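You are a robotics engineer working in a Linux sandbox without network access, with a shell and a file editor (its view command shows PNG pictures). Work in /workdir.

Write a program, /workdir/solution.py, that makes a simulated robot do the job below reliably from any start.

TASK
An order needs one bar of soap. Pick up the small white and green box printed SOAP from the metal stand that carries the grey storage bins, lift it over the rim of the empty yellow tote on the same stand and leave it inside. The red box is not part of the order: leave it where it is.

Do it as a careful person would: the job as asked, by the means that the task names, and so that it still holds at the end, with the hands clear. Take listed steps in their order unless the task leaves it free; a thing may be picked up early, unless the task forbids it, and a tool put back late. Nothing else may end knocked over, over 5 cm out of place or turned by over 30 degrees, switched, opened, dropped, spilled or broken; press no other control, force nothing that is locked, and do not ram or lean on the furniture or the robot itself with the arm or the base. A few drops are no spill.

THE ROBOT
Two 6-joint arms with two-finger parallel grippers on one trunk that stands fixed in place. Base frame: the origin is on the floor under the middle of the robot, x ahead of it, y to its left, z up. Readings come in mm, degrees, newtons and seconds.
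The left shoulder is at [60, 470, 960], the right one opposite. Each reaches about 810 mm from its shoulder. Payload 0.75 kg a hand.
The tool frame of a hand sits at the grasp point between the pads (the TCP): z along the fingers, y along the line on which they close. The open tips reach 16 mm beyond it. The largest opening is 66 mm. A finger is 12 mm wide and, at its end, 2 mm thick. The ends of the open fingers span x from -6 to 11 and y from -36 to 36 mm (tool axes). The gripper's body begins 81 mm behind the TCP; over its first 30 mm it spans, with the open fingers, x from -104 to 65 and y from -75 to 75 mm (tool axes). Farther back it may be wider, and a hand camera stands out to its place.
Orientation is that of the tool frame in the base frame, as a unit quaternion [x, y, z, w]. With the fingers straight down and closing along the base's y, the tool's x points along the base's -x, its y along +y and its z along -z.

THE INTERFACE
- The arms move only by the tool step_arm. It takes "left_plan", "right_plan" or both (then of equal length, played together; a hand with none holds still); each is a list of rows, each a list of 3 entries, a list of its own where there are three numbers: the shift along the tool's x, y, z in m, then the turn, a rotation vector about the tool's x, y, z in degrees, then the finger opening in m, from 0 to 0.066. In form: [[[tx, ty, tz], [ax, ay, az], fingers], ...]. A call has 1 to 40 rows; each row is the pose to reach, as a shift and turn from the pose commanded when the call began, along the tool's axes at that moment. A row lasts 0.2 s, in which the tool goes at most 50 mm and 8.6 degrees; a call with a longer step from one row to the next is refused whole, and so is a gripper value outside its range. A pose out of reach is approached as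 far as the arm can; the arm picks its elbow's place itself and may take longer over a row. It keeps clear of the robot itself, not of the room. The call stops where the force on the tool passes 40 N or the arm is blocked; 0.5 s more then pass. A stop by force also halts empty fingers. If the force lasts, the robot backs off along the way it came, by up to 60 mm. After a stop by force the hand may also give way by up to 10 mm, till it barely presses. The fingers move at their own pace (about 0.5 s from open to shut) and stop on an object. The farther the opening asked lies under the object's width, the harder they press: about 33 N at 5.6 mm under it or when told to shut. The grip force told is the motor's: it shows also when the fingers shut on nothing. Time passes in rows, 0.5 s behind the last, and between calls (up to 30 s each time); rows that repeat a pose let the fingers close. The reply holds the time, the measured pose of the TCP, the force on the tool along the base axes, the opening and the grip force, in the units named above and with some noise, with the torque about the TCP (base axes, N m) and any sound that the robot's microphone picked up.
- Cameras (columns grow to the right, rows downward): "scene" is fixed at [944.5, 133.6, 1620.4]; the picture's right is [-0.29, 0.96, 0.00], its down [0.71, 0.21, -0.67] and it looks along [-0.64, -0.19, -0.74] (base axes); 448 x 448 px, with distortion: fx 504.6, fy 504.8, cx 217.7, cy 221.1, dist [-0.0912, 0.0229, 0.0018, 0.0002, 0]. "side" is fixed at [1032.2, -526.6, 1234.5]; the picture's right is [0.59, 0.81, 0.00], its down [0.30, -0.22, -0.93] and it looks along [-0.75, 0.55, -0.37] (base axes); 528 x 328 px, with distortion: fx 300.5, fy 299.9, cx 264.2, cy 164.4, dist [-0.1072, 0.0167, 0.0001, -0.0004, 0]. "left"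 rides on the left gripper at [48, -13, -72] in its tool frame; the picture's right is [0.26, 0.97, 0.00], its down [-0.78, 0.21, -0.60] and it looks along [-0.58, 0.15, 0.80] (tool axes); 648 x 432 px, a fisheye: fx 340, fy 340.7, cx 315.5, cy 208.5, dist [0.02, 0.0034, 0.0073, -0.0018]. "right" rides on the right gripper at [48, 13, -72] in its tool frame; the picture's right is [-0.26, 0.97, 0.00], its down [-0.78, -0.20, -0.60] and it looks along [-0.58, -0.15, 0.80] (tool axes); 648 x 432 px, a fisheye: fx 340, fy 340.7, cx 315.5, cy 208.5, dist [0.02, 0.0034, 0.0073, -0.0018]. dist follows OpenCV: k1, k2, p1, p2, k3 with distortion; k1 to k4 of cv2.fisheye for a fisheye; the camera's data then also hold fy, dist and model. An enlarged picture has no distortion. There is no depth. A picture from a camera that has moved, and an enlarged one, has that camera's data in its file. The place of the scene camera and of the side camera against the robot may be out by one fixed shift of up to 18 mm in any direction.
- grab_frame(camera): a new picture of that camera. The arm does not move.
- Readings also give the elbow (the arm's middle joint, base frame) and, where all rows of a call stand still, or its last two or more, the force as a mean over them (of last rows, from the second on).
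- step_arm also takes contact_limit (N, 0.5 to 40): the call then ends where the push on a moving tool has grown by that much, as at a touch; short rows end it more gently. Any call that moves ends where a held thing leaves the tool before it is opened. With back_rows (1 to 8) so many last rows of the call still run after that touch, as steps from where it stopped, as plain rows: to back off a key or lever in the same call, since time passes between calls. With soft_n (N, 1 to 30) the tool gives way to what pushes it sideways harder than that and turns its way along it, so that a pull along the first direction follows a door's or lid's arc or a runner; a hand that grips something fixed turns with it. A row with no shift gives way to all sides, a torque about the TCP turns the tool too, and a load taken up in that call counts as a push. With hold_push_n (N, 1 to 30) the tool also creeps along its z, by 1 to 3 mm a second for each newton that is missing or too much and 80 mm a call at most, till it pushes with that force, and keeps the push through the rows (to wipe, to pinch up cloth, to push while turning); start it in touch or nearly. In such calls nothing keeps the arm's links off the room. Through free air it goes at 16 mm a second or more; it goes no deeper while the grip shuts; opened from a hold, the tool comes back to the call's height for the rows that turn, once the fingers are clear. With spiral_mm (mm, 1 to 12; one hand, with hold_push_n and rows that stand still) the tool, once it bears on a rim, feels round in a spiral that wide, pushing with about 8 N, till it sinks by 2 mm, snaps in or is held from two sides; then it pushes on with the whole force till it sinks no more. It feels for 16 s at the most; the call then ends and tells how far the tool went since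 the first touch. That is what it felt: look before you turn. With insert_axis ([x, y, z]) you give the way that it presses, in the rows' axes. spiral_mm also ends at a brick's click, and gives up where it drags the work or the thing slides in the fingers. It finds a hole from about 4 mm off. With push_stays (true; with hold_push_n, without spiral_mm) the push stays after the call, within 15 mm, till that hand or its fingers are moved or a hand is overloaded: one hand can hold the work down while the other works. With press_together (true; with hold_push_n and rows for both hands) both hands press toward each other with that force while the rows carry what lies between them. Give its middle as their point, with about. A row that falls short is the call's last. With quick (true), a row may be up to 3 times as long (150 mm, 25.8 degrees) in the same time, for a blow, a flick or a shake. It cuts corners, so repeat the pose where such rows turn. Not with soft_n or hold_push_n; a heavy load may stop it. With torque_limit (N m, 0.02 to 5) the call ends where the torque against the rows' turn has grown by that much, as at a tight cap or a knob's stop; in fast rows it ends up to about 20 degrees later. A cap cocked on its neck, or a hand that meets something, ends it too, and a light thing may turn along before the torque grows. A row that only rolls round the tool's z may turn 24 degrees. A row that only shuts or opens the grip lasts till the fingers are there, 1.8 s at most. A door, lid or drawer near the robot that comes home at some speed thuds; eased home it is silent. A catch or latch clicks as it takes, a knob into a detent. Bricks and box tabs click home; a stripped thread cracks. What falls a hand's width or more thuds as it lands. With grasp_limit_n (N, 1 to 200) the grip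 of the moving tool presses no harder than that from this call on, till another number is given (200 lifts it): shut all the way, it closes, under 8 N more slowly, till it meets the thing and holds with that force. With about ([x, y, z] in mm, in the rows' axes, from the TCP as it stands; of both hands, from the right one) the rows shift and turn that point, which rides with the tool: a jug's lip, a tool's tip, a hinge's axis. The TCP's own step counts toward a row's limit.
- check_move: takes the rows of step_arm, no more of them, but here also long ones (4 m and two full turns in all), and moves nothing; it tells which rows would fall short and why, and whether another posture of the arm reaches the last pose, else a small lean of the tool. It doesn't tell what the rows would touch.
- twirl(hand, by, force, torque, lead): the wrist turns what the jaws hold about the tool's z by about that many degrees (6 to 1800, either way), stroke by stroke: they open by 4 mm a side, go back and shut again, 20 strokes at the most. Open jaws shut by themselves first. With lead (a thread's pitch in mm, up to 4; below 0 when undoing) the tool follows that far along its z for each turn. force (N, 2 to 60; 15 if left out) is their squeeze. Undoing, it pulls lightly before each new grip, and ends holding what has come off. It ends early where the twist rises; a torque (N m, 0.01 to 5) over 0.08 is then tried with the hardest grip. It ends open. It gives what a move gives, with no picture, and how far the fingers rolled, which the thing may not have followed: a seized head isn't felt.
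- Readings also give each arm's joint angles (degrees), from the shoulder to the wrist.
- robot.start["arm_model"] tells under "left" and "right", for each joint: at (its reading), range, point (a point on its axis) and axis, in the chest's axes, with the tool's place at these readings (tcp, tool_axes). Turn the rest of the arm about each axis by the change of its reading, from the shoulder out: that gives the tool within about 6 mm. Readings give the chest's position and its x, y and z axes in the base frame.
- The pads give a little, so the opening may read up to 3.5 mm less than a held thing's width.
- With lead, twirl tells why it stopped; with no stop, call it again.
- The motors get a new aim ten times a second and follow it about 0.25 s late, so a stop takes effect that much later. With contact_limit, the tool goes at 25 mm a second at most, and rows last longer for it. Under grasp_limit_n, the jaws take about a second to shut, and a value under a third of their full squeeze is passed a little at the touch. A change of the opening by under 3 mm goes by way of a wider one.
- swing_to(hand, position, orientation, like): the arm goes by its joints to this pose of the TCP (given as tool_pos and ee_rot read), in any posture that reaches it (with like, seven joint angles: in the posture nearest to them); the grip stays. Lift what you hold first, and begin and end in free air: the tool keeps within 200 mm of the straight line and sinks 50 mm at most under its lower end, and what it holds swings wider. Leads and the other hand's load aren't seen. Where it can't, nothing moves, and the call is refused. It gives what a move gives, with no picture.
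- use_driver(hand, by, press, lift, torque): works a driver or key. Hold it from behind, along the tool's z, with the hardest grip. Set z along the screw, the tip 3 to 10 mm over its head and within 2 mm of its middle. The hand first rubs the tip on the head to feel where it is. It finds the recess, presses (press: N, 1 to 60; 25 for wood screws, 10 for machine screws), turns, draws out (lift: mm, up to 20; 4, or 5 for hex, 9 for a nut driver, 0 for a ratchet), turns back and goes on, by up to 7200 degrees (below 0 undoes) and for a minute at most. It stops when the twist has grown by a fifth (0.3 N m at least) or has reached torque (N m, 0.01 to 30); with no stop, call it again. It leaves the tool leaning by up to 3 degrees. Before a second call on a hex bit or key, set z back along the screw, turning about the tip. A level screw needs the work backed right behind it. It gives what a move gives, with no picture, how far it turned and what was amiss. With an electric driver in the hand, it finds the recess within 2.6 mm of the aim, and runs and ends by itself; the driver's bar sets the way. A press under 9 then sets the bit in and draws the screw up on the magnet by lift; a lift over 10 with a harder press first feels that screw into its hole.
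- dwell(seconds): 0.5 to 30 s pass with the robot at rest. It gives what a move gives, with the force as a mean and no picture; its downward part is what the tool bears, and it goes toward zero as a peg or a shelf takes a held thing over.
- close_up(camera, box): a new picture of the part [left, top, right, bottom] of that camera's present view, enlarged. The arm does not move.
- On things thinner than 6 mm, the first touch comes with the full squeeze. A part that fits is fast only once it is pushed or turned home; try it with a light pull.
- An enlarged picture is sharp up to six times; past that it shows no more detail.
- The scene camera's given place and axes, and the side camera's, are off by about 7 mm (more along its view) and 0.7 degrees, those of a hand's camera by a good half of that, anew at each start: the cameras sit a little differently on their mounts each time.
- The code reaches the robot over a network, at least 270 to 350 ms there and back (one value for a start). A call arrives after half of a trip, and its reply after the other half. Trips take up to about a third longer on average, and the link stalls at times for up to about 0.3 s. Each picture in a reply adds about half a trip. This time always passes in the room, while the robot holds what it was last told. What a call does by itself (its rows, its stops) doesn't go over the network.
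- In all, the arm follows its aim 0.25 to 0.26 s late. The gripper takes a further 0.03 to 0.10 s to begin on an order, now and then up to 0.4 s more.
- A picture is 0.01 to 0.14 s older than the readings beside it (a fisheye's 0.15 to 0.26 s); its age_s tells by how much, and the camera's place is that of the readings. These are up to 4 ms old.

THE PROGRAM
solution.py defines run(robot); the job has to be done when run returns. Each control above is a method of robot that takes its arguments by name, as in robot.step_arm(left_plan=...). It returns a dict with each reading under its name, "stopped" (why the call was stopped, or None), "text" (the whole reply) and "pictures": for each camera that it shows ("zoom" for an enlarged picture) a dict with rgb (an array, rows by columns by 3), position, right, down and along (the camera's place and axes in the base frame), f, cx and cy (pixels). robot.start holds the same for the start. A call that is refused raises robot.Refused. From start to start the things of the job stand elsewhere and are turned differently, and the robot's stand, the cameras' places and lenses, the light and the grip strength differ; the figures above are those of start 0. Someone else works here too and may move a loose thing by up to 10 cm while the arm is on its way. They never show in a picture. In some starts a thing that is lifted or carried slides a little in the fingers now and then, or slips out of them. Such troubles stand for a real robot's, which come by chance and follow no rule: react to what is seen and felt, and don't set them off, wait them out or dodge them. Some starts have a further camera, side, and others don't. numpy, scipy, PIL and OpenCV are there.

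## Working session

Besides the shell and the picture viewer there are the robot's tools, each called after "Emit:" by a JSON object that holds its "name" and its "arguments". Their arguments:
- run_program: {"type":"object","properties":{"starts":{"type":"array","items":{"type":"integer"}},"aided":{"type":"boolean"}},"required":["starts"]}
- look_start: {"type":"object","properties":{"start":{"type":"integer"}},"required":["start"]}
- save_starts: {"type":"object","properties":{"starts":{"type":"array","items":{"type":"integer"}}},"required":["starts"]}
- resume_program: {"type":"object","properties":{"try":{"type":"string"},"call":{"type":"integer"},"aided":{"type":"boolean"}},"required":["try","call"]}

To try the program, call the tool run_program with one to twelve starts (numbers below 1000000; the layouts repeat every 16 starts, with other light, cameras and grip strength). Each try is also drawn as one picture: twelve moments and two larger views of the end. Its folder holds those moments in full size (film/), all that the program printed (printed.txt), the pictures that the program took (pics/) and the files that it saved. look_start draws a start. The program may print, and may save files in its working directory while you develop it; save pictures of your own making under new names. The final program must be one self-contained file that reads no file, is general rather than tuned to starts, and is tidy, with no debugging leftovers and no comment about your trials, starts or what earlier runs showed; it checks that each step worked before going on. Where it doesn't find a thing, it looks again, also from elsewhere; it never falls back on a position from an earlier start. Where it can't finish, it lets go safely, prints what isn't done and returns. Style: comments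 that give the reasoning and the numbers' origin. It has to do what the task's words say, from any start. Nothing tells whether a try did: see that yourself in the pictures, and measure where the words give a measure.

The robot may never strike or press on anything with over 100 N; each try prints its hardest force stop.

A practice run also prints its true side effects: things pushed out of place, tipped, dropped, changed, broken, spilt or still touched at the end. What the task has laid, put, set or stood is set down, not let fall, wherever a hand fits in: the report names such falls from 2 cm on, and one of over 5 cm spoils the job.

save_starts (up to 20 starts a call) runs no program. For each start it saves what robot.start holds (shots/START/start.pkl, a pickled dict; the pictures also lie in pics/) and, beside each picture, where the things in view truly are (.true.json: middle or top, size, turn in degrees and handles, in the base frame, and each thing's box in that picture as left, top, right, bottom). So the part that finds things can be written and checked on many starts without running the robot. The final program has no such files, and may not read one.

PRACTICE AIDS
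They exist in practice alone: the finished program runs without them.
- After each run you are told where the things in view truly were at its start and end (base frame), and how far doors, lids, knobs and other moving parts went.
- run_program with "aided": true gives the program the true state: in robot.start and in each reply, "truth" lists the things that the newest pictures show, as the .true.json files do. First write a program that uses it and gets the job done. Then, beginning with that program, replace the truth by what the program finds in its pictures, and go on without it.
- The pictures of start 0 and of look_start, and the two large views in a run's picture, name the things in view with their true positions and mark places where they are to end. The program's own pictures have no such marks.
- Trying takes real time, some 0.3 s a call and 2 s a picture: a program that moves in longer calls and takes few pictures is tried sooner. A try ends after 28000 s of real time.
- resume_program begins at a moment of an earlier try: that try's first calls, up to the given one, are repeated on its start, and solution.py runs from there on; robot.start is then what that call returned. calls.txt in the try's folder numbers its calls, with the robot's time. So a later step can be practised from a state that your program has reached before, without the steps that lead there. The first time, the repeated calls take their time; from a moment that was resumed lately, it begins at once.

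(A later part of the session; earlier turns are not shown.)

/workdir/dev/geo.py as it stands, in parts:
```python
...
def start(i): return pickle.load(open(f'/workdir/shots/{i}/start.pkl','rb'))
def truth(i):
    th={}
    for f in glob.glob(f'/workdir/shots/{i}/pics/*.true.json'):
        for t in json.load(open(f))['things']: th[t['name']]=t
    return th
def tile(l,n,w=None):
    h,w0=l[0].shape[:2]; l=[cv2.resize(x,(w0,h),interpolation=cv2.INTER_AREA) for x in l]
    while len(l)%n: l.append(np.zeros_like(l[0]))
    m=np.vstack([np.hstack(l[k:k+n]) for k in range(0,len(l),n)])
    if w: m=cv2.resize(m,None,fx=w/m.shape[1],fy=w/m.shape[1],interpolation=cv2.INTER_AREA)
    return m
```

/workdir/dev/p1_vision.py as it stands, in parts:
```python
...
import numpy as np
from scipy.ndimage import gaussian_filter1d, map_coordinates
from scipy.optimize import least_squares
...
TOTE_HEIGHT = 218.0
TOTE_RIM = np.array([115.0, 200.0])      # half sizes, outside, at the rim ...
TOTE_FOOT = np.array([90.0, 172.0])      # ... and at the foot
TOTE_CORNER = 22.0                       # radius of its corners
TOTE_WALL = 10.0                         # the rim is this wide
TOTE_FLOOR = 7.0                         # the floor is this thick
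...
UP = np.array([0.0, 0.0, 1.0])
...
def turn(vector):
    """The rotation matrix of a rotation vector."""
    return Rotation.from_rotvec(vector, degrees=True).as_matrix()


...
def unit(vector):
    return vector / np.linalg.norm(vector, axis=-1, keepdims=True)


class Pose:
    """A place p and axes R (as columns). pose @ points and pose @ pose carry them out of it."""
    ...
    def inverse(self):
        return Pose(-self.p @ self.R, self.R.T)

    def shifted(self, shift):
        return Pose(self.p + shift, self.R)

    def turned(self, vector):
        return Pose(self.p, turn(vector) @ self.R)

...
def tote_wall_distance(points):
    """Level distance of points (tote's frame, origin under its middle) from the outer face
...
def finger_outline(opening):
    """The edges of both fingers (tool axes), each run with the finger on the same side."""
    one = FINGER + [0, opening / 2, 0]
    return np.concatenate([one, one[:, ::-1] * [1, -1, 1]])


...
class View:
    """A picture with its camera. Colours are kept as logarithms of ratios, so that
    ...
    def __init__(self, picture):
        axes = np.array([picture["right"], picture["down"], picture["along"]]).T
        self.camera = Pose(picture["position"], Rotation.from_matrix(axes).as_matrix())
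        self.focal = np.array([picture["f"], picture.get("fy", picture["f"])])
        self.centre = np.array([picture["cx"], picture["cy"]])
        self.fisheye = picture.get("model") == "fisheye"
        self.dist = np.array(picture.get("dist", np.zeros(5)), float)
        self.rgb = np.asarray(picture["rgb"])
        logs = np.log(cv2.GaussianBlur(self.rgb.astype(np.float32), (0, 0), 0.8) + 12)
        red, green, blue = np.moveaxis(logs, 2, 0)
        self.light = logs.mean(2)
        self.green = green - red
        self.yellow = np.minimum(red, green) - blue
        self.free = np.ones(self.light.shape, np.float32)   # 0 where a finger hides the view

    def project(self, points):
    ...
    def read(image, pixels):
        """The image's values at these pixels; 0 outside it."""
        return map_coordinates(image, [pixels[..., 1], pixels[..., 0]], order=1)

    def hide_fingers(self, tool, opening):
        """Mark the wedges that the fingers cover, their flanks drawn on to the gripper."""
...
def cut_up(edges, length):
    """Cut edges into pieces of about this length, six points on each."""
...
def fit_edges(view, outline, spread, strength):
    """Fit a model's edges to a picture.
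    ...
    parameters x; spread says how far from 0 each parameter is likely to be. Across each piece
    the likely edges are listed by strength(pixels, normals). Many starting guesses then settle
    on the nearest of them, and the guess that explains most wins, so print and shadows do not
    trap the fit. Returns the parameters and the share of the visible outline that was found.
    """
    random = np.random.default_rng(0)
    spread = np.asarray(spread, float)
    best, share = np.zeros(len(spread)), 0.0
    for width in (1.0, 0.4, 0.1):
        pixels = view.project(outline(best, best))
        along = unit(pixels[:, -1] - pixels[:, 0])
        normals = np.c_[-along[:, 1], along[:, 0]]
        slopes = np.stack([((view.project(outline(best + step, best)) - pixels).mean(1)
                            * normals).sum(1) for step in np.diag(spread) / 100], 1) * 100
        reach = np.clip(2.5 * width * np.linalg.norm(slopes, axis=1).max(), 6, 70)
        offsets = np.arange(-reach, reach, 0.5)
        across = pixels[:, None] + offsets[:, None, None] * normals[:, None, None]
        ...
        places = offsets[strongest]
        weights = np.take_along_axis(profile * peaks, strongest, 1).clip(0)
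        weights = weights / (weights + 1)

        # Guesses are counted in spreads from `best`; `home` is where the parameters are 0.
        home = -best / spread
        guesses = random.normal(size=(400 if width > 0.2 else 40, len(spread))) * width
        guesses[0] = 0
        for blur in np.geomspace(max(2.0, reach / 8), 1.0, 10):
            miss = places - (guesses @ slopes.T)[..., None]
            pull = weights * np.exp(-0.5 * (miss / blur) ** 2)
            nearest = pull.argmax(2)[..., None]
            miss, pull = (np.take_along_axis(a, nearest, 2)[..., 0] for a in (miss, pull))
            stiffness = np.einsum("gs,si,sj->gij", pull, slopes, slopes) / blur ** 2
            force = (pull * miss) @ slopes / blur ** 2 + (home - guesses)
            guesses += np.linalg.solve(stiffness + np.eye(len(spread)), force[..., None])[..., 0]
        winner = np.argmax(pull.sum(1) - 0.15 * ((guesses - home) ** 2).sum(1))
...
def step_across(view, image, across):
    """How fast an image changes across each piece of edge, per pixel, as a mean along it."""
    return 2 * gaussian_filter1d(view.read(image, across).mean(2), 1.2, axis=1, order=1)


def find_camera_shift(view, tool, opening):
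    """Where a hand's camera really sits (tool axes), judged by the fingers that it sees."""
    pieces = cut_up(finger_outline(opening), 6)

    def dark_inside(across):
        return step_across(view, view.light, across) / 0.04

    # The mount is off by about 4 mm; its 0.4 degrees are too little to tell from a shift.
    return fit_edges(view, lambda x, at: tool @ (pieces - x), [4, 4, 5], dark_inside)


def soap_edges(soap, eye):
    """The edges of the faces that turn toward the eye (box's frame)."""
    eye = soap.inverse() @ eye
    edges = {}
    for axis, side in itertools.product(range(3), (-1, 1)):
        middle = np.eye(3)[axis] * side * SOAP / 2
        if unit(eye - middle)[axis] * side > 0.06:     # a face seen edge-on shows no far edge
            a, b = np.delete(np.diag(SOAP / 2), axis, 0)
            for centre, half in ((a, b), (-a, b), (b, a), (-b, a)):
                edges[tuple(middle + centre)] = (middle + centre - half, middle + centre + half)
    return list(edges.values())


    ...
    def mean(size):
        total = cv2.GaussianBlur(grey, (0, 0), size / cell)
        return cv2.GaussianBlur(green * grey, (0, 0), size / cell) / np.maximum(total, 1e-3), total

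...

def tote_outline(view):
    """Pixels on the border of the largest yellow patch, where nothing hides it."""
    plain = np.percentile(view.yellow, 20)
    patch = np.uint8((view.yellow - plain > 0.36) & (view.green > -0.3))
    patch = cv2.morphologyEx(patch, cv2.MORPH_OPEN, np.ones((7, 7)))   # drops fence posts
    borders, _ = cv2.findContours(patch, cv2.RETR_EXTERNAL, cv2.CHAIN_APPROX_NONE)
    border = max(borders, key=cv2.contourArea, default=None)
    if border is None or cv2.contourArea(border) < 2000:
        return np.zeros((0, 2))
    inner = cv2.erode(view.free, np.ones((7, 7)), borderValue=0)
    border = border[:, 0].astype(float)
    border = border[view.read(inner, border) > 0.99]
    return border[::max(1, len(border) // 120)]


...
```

View /workdir/dev/v.png

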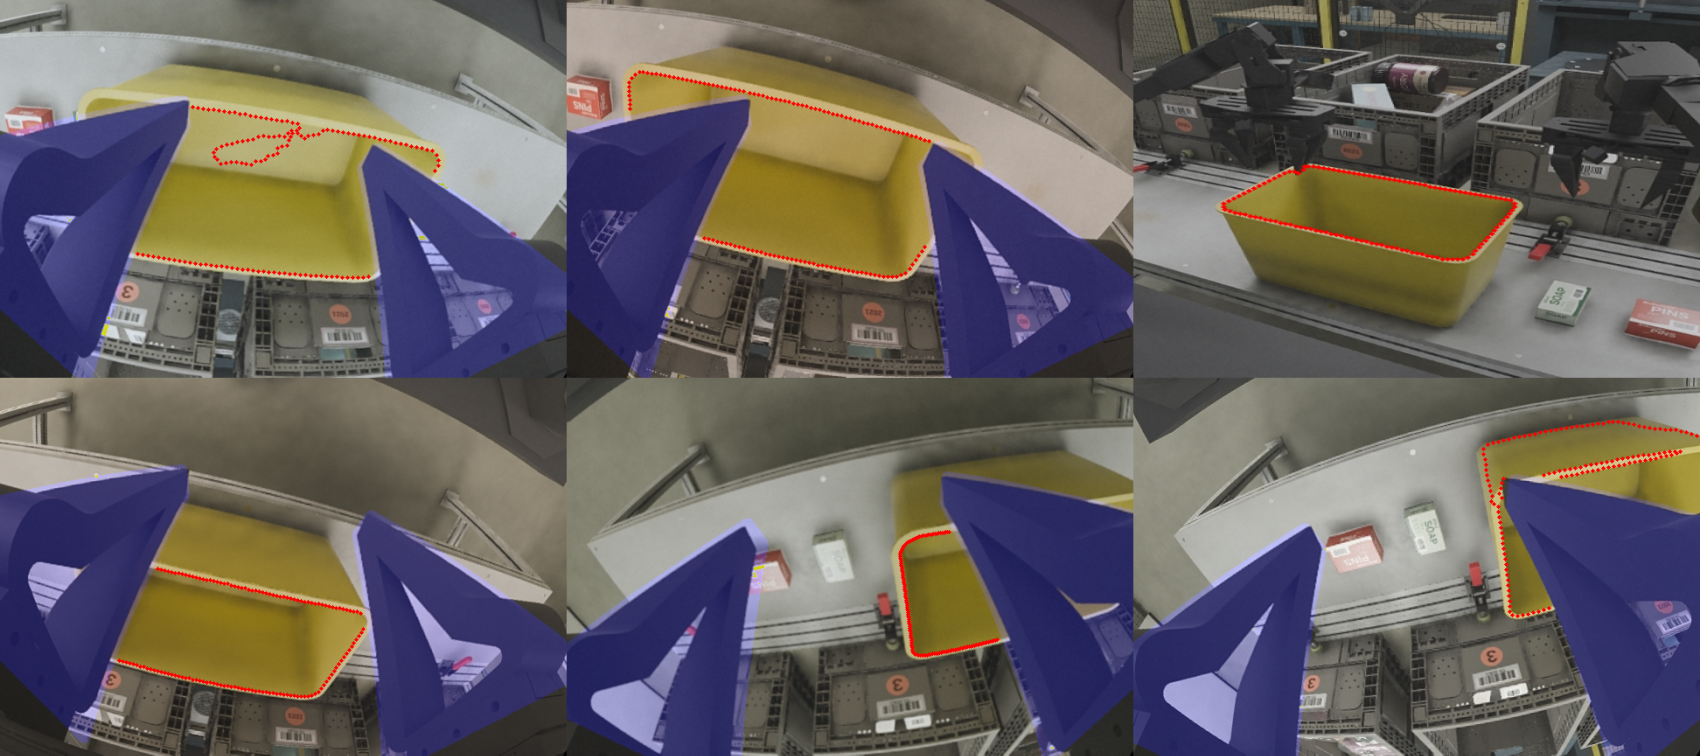

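```bash
cd /workdir/dev; python3 - <<'E'
s=open('p1_vision.py').read()
s=s[:s.index("def tote_outline")]
s+='''def fit_rim(view, guess, shift, tilt):
    """Fit the tote (origin under its middle) by both edges of its rim. The guess is good to
    about this shift, the camera's axes to about this tilt. Returns the pose and the share of
    the rim that was found."""
    edges = []
    for inset in (0, TOTE_WALL):
        corners = [np.r_[(TOTE_RIM - TOTE_CORNER) * signs, TOTE_HEIGHT]
                   for signs in ((1, 1), (-1, 1), (-1, -1), (1, -1))]
        for a, b in zip(corners, np.roll(corners, -1, 0)):
            outward = np.cross(unit(b - a), UP) * (TOTE_CORNER - inset)
            edges.append((a + outward, b + outward))
    pieces = cut_up(edges, 30)

    def placed(x):
        return guess.shifted(x[:3]).turned(x[3] * UP)

    def outline(x, at):
        return (placed(x) @ pieces - view.camera.p) @ turn(x[4:]) + view.camera.p

    def contrast(across):
        # Only an edge with yellow on one side of it or the other can be the rim's.
        yellow = maximum_filter1d(view.read(view.yellow, across).mean(2), 21) - view.plain
        return np.clip(yellow / 0.15 - 1, 0, 1) * np.hypot(
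            step_across(view, view.light, across) / 0.03,
            step_across(view, view.yellow, across) / 0.02)

    x, share = fit_edges(view, outline, np.r_[np.ones(3) * shift, 4, [tilt] * 3], contrast)
    return placed(x), share


def find_tote(view):
    """The tote as the largest yellow patch of a view, with no guess; None if it isn't there."""
    patch = np.uint8((view.yellow - view.plain > 0.33) & (view.green > -0.3))
    patch = cv2.morphologyEx(patch, cv2.MORPH_OPEN, np.ones((7, 7)))     # drops fence posts
    patch = cv2.morphologyEx(patch, cv2.MORPH_CLOSE, np.ones((13, 13)))  # bridges a glaring rim
    borders, _ = cv2.findContours(patch, cv2.RETR_EXTERNAL, cv2.CHAIN_APPROX_NONE)
    border = max(borders, key=cv2.contourArea, default=None)
    if border is None or cv2.contourArea(border) < 2000:
        return None
    rays = view.rays(border[::len(border) // 120 + 1, 0])
    heights = np.linspace(0, TOTE_HEIGHT, 12)

    def misses(x):
        # A ray along the outline just grazes the tote: its least distance from the wall is 0.
        into = Pose(x[:3], turn(x[3] * UP)).inverse()
        eye, ray = into @ view.camera.p, rays @ into.R.T
        run = (heights - eye[2]) / np.minimum(ray[:, 2:], -0.02)
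        return tote_wall_distance(eye + run[..., None] * ray[:, None]).min(1)

    # The patch's angular size gives a first distance: its outline lies some 190 mm from its middle.
    middle = unit(rays.mean(0))
    place = view.camera.p + middle * 190 / np.linalg.norm(rays - middle, axis=1).mean()
    fit = min((least_squares(misses, np.r_[place - UP * TOTE_HEIGHT / 2, yaw], loss="soft_l1",
                             f_scale=3, max_nfev=60) for yaw in (0, 60, 120)), key=lambda f: f.cost)
    if np.median(np.abs(fit.fun)) > 8:
        return None
    return Pose(fit.x[:3], turn(((fit.x[3] + 90) % 180 - 90) * UP))
'''
s=s.replace("import gaussian_filter1d, map_coordinates","import gaussian_filter1d, map_coordinates, maximum_filter1d")
s=s.replace("        self.free = np.ones","        self.plain = np.percentile(self.yellow, 20)         # what grey reads under this light\n        self.free = np.ones")
s=s.replace("for width in (1.0, 0.4, 0.1):","for width, sharp in ((1.0, 2.5), (0.4, 1.5), (0.1, 1.0)):").replace("np.geomspace(max(2.0, reach / 8), 1.0, 10)","np.geomspace(max(2.5, reach / 8), sharp, 10)")
a=s.index("def find_camera_shift"); b=s.index("def soap_edges")
s=s[:a]+'''def fit_fingers(view, tool, opening):
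    """Where a hand's camera really sits, judged by the fingers that it sees: the pose that
    corrects the given one (camera's axes), and the share of the fingers' outline found."""
    pieces = tool @ cut_up(finger_outline(opening), 6)

    def correction(x):
        return Pose(x[:3], turn(x[3:]))

    def outline(x, at):
        return view.camera @ correction(x).inverse() @ view.camera.inverse() @ pieces

    def dark_inside(across):
        # The fingers are the darkest thing about, which rules out the edges of things behind them.
        light = view.read(view.light, across).mean(2)
        inside = np.roll(light, 8, 1) - np.median(light[:, 0])
        return step_across(view, view.light, across) / 0.04 * np.exp(-(inside.clip(0) / 0.5) ** 2)

    x, share = fit_edges(view, outline, [4, 4, 4, 0.4, 0.4, 0.4], dark_inside)   # as specified
    return correction(x), share


'''+s[b:]
open('p1_vision.py','w').write(s)
E
cat > t1.py <<'E'
import time, sys
from geo import *
from p1_vision import *
FG=pickle.load(open('fing.pkl','rb'))
def tool(s,h): return Pose(s[h+'_tool_pos'],Rot.from_quat(s[h+'_ee_rot']).as_matrix())
def yaw(P): return (np.degrees(np.arctan2(P.R[1,0],P.R[0,0]))+90)%180-90
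for i in range(int(sys.argv[1]),int(sys.argv[2])):
    s=start(i); T=truth(i); out=f'{i} '; t0=time.time()
    V={}
    for h in ('right','left'):
        v=View(s['pictures'][h]); x,sh=fit_fingers(v,tool(s,h),66)
        d=tool(s,h).R.T@v.camera.R@x.p
        out+=f"{h[0]} {np.abs(d-FG[i,h][:3]).max() if i<20 else 0:.1f} {sh:.2f} "
        v.camera=v.camera@x; v.hide_fingers(tool(s,h),66); V[h]=v
    vs=View(s['pictures']['scene']); tote=find_tote(vs); tt=np.array(T['open tub']['centre'])*[1,1,0]+[0,0,702]
    if tote is None: print(out,'NO TOTE'); continue
    out+=f'| tote {(tote.p-tt).round()} {yaw(tote):.0f} '
    t2,sh=fit_rim(vs,tote,20,.1); out+=f'S{(t2.p-tt).round()} {yaw(t2):.0f} {sh:.2f} '
    for h in ('left','right'):
        t3,sh=fit_rim(V[h],tote,20,2.5); out+=f'{h[0]}{(t3.p-tt).round()} {yaw(t3):.0f} {sh:.2f} '
    print(out,f'{time.time()-t0:.1f}s',flush=True)
E
export OMP_NUM_THREADS=1; (python3 t1.py 0 20 > a.txt & python3 t1.py 20 40 > b.txt; wait); cat a.txt b.txt | sed 's/\. / /g; s/\.\]/]/g; s/  */ /g'
```

```text
20 r 0.0 0.79 l 0.0 0.82 | tote [ 2 4 25] -0 S[ 8 -12 47] 0 0.75 l[-17 -7 5] 2 0.77 r[-14 4 15] -0 0.29 0.5s/workdir/dev/p1_vision.py:49: RuntimeWarning: invalid value encountered in divide
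  return vector / np.linalg.norm(vector, axis=-1, keepdims=True)
Traceback (most recent call last):
  File "/workdir/dev/t1.py", line 18, in <module>
    t2,sh=fit_rim(vs,tote,20,.1); out+=f'S{(t2.p-tt).round()} {yaw(t2):.0f} {sh:.2f} '
          ~~~~~~~^^^^^^^^^^^^^^^
  File "/workdir/dev/p1_vision.py", line 335, in fit_rim
    x, share = fit_edges(view, outline, np.r_[np.ones(3) * shift, 4, [tilt] * 3], contrast)
               ~~~~~~~~~^^^^^^^^^^^^^^^^^^^^^^^^^^^^^^^^^^^^^^^^^^^^^^^^^^^^^^^^^^^^^^^^^^^
  File "/workdir/dev/p1_vision.py", line 183, in fit_edges
    offsets = np.arange(-reach, reach, 0.5)
ValueError: arange: cannot compute length
/workdir/dev/p1_vision.py:49: RuntimeWarning: invalid value encountered in divide
  return vector / np.linalg.norm(vector, axis=-1, keepdims=True)
Traceback (most recent call last):
  File "/workdir/dev/t1.py", line 18, in <module>
    t2,sh=fit_rim(vs,tote,20,.1); out+=f'S{(t2.p-tt).round()} {yaw(t2):.0f} {sh:.2f} '
          ~~~~~~~^^^^^^^^^^^^^^^
  File "/workdir/dev/p1_vision.py", line 335, in fit_rim
    x, share = fit_edges(view, outline, np.r_[np.ones(3) * shift, 4, [tilt] * 3], contrast)
               ~~~~~~~~~^^^^^^^^^^^^^^^^^^^^^^^^^^^^^^^^^^^^^^^^^^^^^^^^^^^^^^^^^^^^^^^^^^^
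  File "/workdir/dev/p1_vision.py", line 183, in fit_edges
    offsets = np.arange(-reach, reach, 0.5)
ValueError: arange: cannot compute length
```

```bash
cd /workdir/dev; sed -i 's|return vector / np.linalg.norm(vector, axis=-1, keepdims=True)|return vector / (np.linalg.norm(vector, axis=-1, keepdims=True) + 1e-12)|' p1_vision.py; cat > t2.py <<'E'
from geo import *
from p1_vision import *
def tool(s,h): return Pose(s[h+'_tool_pos'],Rot.from_quat(s[h+'_ee_rot']).as_matrix())
l=[]
s=start(0); t=find_tote(View(s['pictures']['scene'])); print(t.p)
for i,h in ((0,'left'),(6,'left'),(9,'scene'),(20,'scene')):
    s=start(i); v=View(s['pictures'][h]); im=v.rgb[:,:,::-1].copy()
    c=truth(i)['open tub']['centre']
    u=v.project(np.array([c[0]+115,c[1]+200,920.]))
    l.append(cv2.resize(cv2.getRectSubPix(im,(140,140),(u[0]-20,u[1]-20)),None,fx=3,fy=3,interpolation=cv2.INTER_CUBIC))
cv2.imwrite('v.png',tile(l,4))
E
python3 t2.py
```

```text
[ 784.7  274.2 1402.4]
```

View /workdir/dev/v.png

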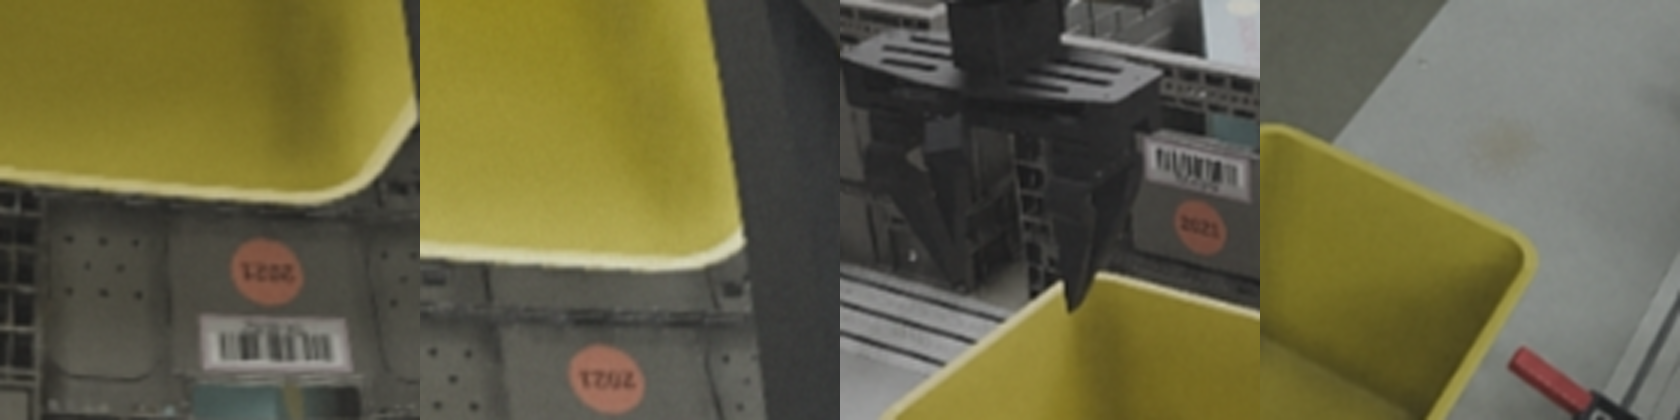

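```bash
cd /workdir/dev; python3 - <<'E'
s=open('p1_vision.py').read()
s=s.replace('''    fit = min((least_squares(misses, np.r_[place - UP * TOTE_HEIGHT / 2, yaw], loss="soft_l1",
                             f_scale=3, max_nfev=60) for yaw in (0, 60, 120)), key=lambda f: f.cost)
''','''    guesses = [np.r_[place - UP * TOTE_HEIGHT / 2, yaw] for yaw in (0, 60, 120)]
    fit = min((least_squares(misses, x, bounds=(x - 200, x + 200), loss="soft_l1", f_scale=3,
                             max_nfev=60) for x in guesses), key=lambda fit: fit.cost)
''')
open('p1_vision.py','w').write(s)
E
cat > t3.py <<'E'
from geo import *
from p1_vision import *
def tool(s,h): return Pose(s[h+'_tool_pos'],Rot.from_quat(s[h+'_ee_rot']).as_matrix())
res=[]
for i in range(40):
  for h in ('left','scene'):
    s=start(i); view=View(s['pictures'][h])
    if h=='left':
        x,sh=fit_fingers(view,tool(s,h),66); view.camera=view.camera@x; view.hide_fingers(tool(s,h),66)
    c=np.array(truth(i)['open tub']['centre'])*[1,1,0]+[0,0,702]
    def outline(x,at):
        E=[]
        for inset in (0,10+x[8]):
            a,b=TOTE_RIM+x[6:8]-inset
            for sg in (1,-1):
                E+=list(np.split(np.linspace([sg*a,-170,218],[sg*a,170,218],66),11))+list(np.split(np.linspace([-85,sg*b,218],[85,sg*b,218],36),6))
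        return (np.array(E)+c+x[:3]-view.camera.p)@turn(x[3:6])+view.camera.p
    def contrast(across):
        yellow = maximum_filter1d(view.read(view.yellow, across).mean(2), 21) - view.plain
        return np.clip(yellow / 0.15 - 1, 0, 1) * np.hypot(step_across(view, view.light, across) / 0.03, step_across(view, view.yellow, across) / 0.02)
    x,sh=fit_edges(view,outline,([5,5,5,2,2,2] if h=='left' else [10,10,10,.7,.7,.7])+[5,8,3],contrast); res.append(np.r_[x,sh*10])
res=np.array(res)
for k in (0,1): print(np.median(res[k::2],0),res[k::2].std(0))
print(res[::2][:12])
E
python3 t3.py
```

```text
[-2.3 -0.1 -0.5  0.2  0.3 -1.3  3.8 -0.4  0.3  8.3] [1.4 1.4 0.9 1.7 1.7 2.3 2.5 3.4 5.2 1.8]
[-1.5  0.3  4.5 -0.1 -0.3  0.   2.   3.3 -9.5  8.4] [4.2 3.9 3.3 0.4 0.3 0.3 2.  3.1 0.2 0.2]
[[-4.6  1.9 -2.2  0.2 -2.8 -4.3  2.4  4.9  0.7  7.8]
 [-1.4 -2.6 -1.6 -0.   2.3 -1.2  4.9 -6.6 -9.8  8.7]
 [-4.2  1.1 -0.9  1.4  0.2 -3.4  6.6  2.8  1.1  8.3]
 [-1.   1.8  0.3 -1.9  0.5 -5.2  2.4  1.  -9.5  8.5]
 [-4.4  1.2 -1.   3.2 -2.  -1.7  5.7  3.1  0.6  8.4]
 [-1.4  1.6  0.4 -1.9  2.2 -0.8  5.5 -1.6  0.5  8. ]
 [-1.1  0.   0.8  0.5  0.6 -3.6  3.8  0.  -9.8  7.6]
 [ 0.  -2.  -1.8  2.9 -1.4 -0.3 -2.5 -2.1 -9.8  8.4]
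 [-3.1 -0.2 -0.4 -0.6  1.5  3.8  7.5 -0.4  0.9  8.3]
 [-0.9  0.5 -1.1 -1.6 -0.5  1.5  2.2 -4.6 -9.8  8.5]
 [-3.6  1.7 -1.2 -1.9 -0.9 -1.2  2.7  4.2  1.2  7.7]
 [-2.9  0.  -0.5 -0.8  1.6  0.5  6.3  0.1  0.9  8.2]]
```

```bash
cd /workdir/dev; sed -i 's/+\[5,8,3\]/+[5,8,.3]/; s/10+x\[8\]/10.8+x[8]/' t3.py; python3 t3.py | head -2; sed -i 's/218\]/222]/g' t3.py; python3 t3.py | head -2
```

```text
[-3.5 -0.1 -0.4  0.2  0.4 -1.2  5.8  0.8  0.   7.9] [1.  1.1 0.7 1.7 1.6 2.3 2.2 3.  0.1 1.7]
[ 2.6 -0.3  5.1 -0.1 -0.2 -0.   6.4  6.4 -0.   7.7] [4.3 3.6 2.9 0.4 0.3 0.3 1.2 1.9 0.1 0.4]
[-3.7  0.  -1.2  0.1  0.1 -1.3  5.8  0.5  0.   7.9] [1.1 1.4 0.7 1.7 1.6 2.3 2.2 3.2 0.1 1.7]
[ 3.4 -0.9  4.  -0.  -0.1 -0.   6.2  5.8 -0.   7.7] [4.5 3.7 2.7 0.4 0.3 0.3 1.2 1.8 0.1 0.4]
```

```bash
cd /workdir/dev; sed -i 's/TOTE_RIM = np.array(\[115.0, 200.0\])/TOTE_RIM = np.array([121.0, 206.0])/; s/TOTE_WALL = 10.0/TOTE_WALL = 11.0/; s/TOTE_CORNER = 22.0/TOTE_CORNER = 28.0/' p1_vision.py; export OMP_NUM_THREADS=1; (python3 t1.py 0 20 > a.txt & python3 t1.py 20 40 > b.txt; wait); cat a.txt b.txt | sed 's/\. / /g; s/\.\]/]/g; s/  */ /g'
```

```text
0 r 0.6 0.85 l 0.4 0.82 | tote [-12 3 -1] 0 S[-8 3 3] 0 0.76 l[ 3 13 -25] 3 0.76 r[ -2 4 -24] 1 0.31 0.5s
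1 r 0.6 0.79 l 0.4 0.84 | tote [ 1 -14 13] 2 S[ 1 -15 14] 2 0.71 l[-8 -9 4] 1 0.78 r[ 3 -7 4] -1 0.51 0.4s
2 r 0.4 0.83 l 0.5 0.83 | tote [ 3 -0 4] -0 S[ 6 -0 6] -0 0.72 l[-7 1 -4] 2 0.89 r[-9 -0 0] -2 0.40 0.5s
3 r 0.8 0.81 l 0.5 0.82 | tote [-9 1 13] -0 S[ 8 -7 27] 0 0.71 l[-4 7 11] 3 0.74 r[-18 1 20] -0 0.37 0.4s
4 r 0.5 0.83 l 0.3 0.84 | tote [-5 -2 17] 0 S[ 2 -2 24] 0 0.80 l[-4 4 -4] 1 0.85 r[-7 1 -7] 1 0.63 0.5s
5 r 0.6 0.85 l 0.5 0.86 | tote [-7 16 18] 0 S[-1 8 27] -0 0.73 l[-1 5 -2] 1 0.86 r[-37 4 -0] -2 0.24 0.5s
6 r 0.4 0.86 l 0.5 0.83 | tote [0 6 5] 0 S[ 5 3 15] 0 0.78 l[-9 5 -7] 3 0.71 r[ -0 12 -20] 1 0.28 0.5s
7 r 0.5 0.82 l 0.4 0.81 | tote [-22 0 -5] -0 S[-18 -1 1] -0 0.70 l[-10 -6 -10] 0 0.76 r[ 6 -7 -5] 2 0.11 0.4s
8 r 0.9 0.77 l 0.3 0.85 | tote [ 4 -9 -10] -0 S[ 5 -10 -0] 0 0.72 l[ -6 -15 -5] -3 0.84 r[-12 3 7] 1 0.50 0.4s
9 r 0.6 0.80 l 0.5 0.85 | tote [-8 19 -8] 0 S[-18 9 8] 0 0.87 l[ -6 3 -17] -0 0.77 r[ 4 13 -9] 1 0.14 0.4s
10 r 0.5 0.81 l 0.7 0.76 | tote [-11 14 18] 0 S[-5 13 21] 0 0.75 l[ 4 10 -7] 1 0.73 r[-6 5 -1] 0 0.61 0.4s
11 r 0.6 0.79 l 0.4 0.85 | tote [ 2 7 12] 1 S[ 5 1 18] 1 0.75 l[-4 -2 -3] 0 0.81 r[-7 2 4] -0 0.36 0.4s
12 r 0.6 0.82 l 0.8 0.82 | tote [ 1 -9 -6] -0 S[ 3 -11 -0] -0 0.74 l[-11 -14 -3] -1 0.71 r[ 9 -8 5] -3 0.41 0.4s
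13 r 0.2 0.85 l 0.3 0.87 | tote [ 6 9 12] 1 S[12 7 20] 1 0.76 l[4 9 3] 2 0.09 r[-11 8 -4] 2 0.60 0.4s
14 r 0.6 0.83 l 0.6 0.81 | tote [ 5 9 10] 0 S[ 9 9 13] 0 0.71 l[ 0 14 -5] 3 0.82 r[-4 9 5] -1 0.45 0.5s
15 r 0.7 0.85 l 0.5 0.87 | tote [ 18 14 -23] 1 S[ 0 7 -2] 1 0.83 l[ 18 -4 -10] 0 0.15 r[ 7 13 -27] -1 0.49 0.4s
16 r 0.4 0.84 l 0.3 0.83 | tote [-28 -3 12] -0 S[-4 -5 19] -0 0.70 l[ 2 8 -14] 2 0.82 r[-3 -0 -4] 1 0.68 0.5s
17 r 0.7 0.85 l 0.3 0.86 | tote [ 6 6 18] 0 S[10 7 20] 0 0.75 l[-8 -2 1] 2 0.81 r[7 5 3] -2 0.28 0.4s
18 r 0.6 0.85 l 0.6 0.86 | tote [ 6 -10 -1] -0 S[ 8 -12 5] -0 0.79 l[-6 1 -3] 2 0.83 r[ 2 -4 -1] -2 0.26 0.4s
19 r 0.6 0.82 l 0.7 0.83 | tote [16 -3 24] 1 S[19 -4 25] 1 0.74 l[-1 9 7] 3 0.79 r[ 4 -4 18] -1 0.15 0.4s
20 r 0.0 0.79 l 0.0 0.82 | tote [-2 12 10] 0 S[ 0 9 15] 0 0.80 l[ -5 -0 -10] 2 0.82 r[-6 12 -5] 0 0.29 0.4s
21 r 0.0 0.80 l 0.0 0.86 | tote [-8 -5 19] 1 S[-7 -7 22] 1 0.66 l[-4 -5 14] 1 0.88 r[-40 -1 18] -2 0.39 0.4s
22 r 0.0 0.79 l 0.0 0.84 | tote [ 8 4 26] -1 S[14 4 28] -1 0.78 l[-6 3 1] 2 0.80 r[-7 -0 -3] 1 0.65 0.4s
23 r 0.0 0.83 l 0.0 0.85 | tote [-9 -1 9] -1 S[-5 -9 18] -0 0.73 l[-14 -10 -14] 0 0.76 r[ -5 4 -17] 2 0.74 0.4s
24 r 0.0 0.80 l 0.0 0.84 | tote [-1 17 10] 0 S[ 6 10 16] 0 0.75 l[-7 -7 -5] -2 0.84 r[-4 13 10] 2 0.28 0.4s
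25 r 0.0 0.78 l 0.0 0.82 | tote [ 13 -11 12] 0 S[ 16 -11 13] 0 0.78 l[-3 -6 -5] -1 0.78 r[ -3 -1 -14] 1 0.58 0.4s
26 r 0.0 0.85 l 0.0 0.82 | tote [-5 -2 -6] -1 S[-5 -2 -5] -1 0.75 l[-19 -7 -7] 2 0.29 r[ 0 7 -7] -1 0.40 0.4s
27 r 0.0 0.81 l 0.0 0.83 | tote [ -4 8 -15] 0 S[-4 4 -8] -0 0.74 l[-4 0 -9] -0 0.81 r[-28 5 -37] -1 0.23 0.3s
28 r 0.0 0.82 l 0.0 0.84 | tote [-2 -5 27] 0 S[-0 -6 30] 0 0.77 l[ -9 -13 1] -0 0.77 r[ 9 -6 17] -2 0.47 0.3s
29 r 0.0 0.87 l 0.0 0.82 | tote [-2 -6 2] -1 S[-1 -6 6] -1 0.76 l[ 6 11 -7] 1 0.79 r[ -6 9 -15] 0 0.42 0.5s
30 r 0.0 0.84 l 0.0 0.80 | tote [-4 -0 10] 0 S[-2 -4 20] 0 0.80 l[ 0 8 -4] 3 0.70 r[-7 8 -4] -0 0.62 0.4s
31 r 0.0 0.81 l 0.0 0.84 | tote [-17 -11 9] 0 S[-15 -11 8] 0 0.76 l[-4 2 -8] -2 0.80 r[ -6 -3 -14] -1 0.82 0.4s
32 r 0.0 0.76 l 0.0 0.83 | tote [-13 2 16] 1 S[-3 2 20] 1 0.74 l[ 9 -29 -17] 5 0.63 r[-4 -0 1] 1 0.57 0.4s
33 r 0.0 0.81 l 0.0 0.83 | tote [4 2 4] -1 S[5 4 4] -1 0.74 l[-8 -6 -1] 1 0.84 r[ 6 -1 -4] -2 0.31 0.5s
34 r 0.0 0.78 l 0.0 0.85 | tote [-6 -5 -1] 1 S[ 1 -5 7] 0 0.79 l[-6 4 -4] 2 0.84 r[-18 1 5] -2 0.43 0.4s
35 r 0.0 0.82 l 0.0 0.84 | tote [-9 3 8] 0 S[-9 3 9] 0 0.75 l[ 0 14 -5] 3 0.85 r[-13 2 13] 0 0.37 0.4s
36 r 0.0 0.81 l 0.0 0.85 | tote [-4 10 -6] 1 S[3 2 7] 0 0.71 l[-6 11 -9] 1 0.82 r[ -8 2 -11] 1 0.58 0.4s
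37 r 0.0 0.76 l 0.0 0.82 | tote [11 -9 6] -1 S[ 11 -10 7] -1 0.74 l[-1 -3 -4] -0 0.82 r[-1 -9 10] -2 0.45 0.3s
38 r 0.0 0.80 l 0.0 0.85 | tote [16 -1 6] 0 S[17 -9 11] 0 0.72 l[ -5 -17 -6] 3 0.76 r[ 1 -1 -8] 1 0.72 0.4s
39 r 0.0 0.80 l 0.0 0.80 | tote [ -2 -10 -1] -1 S[ -2 -10 -2] -1 0.76 l[-10 -7 -9] -0 0.77 r[ -5 1 -21] 1 0.75 0.4s
```

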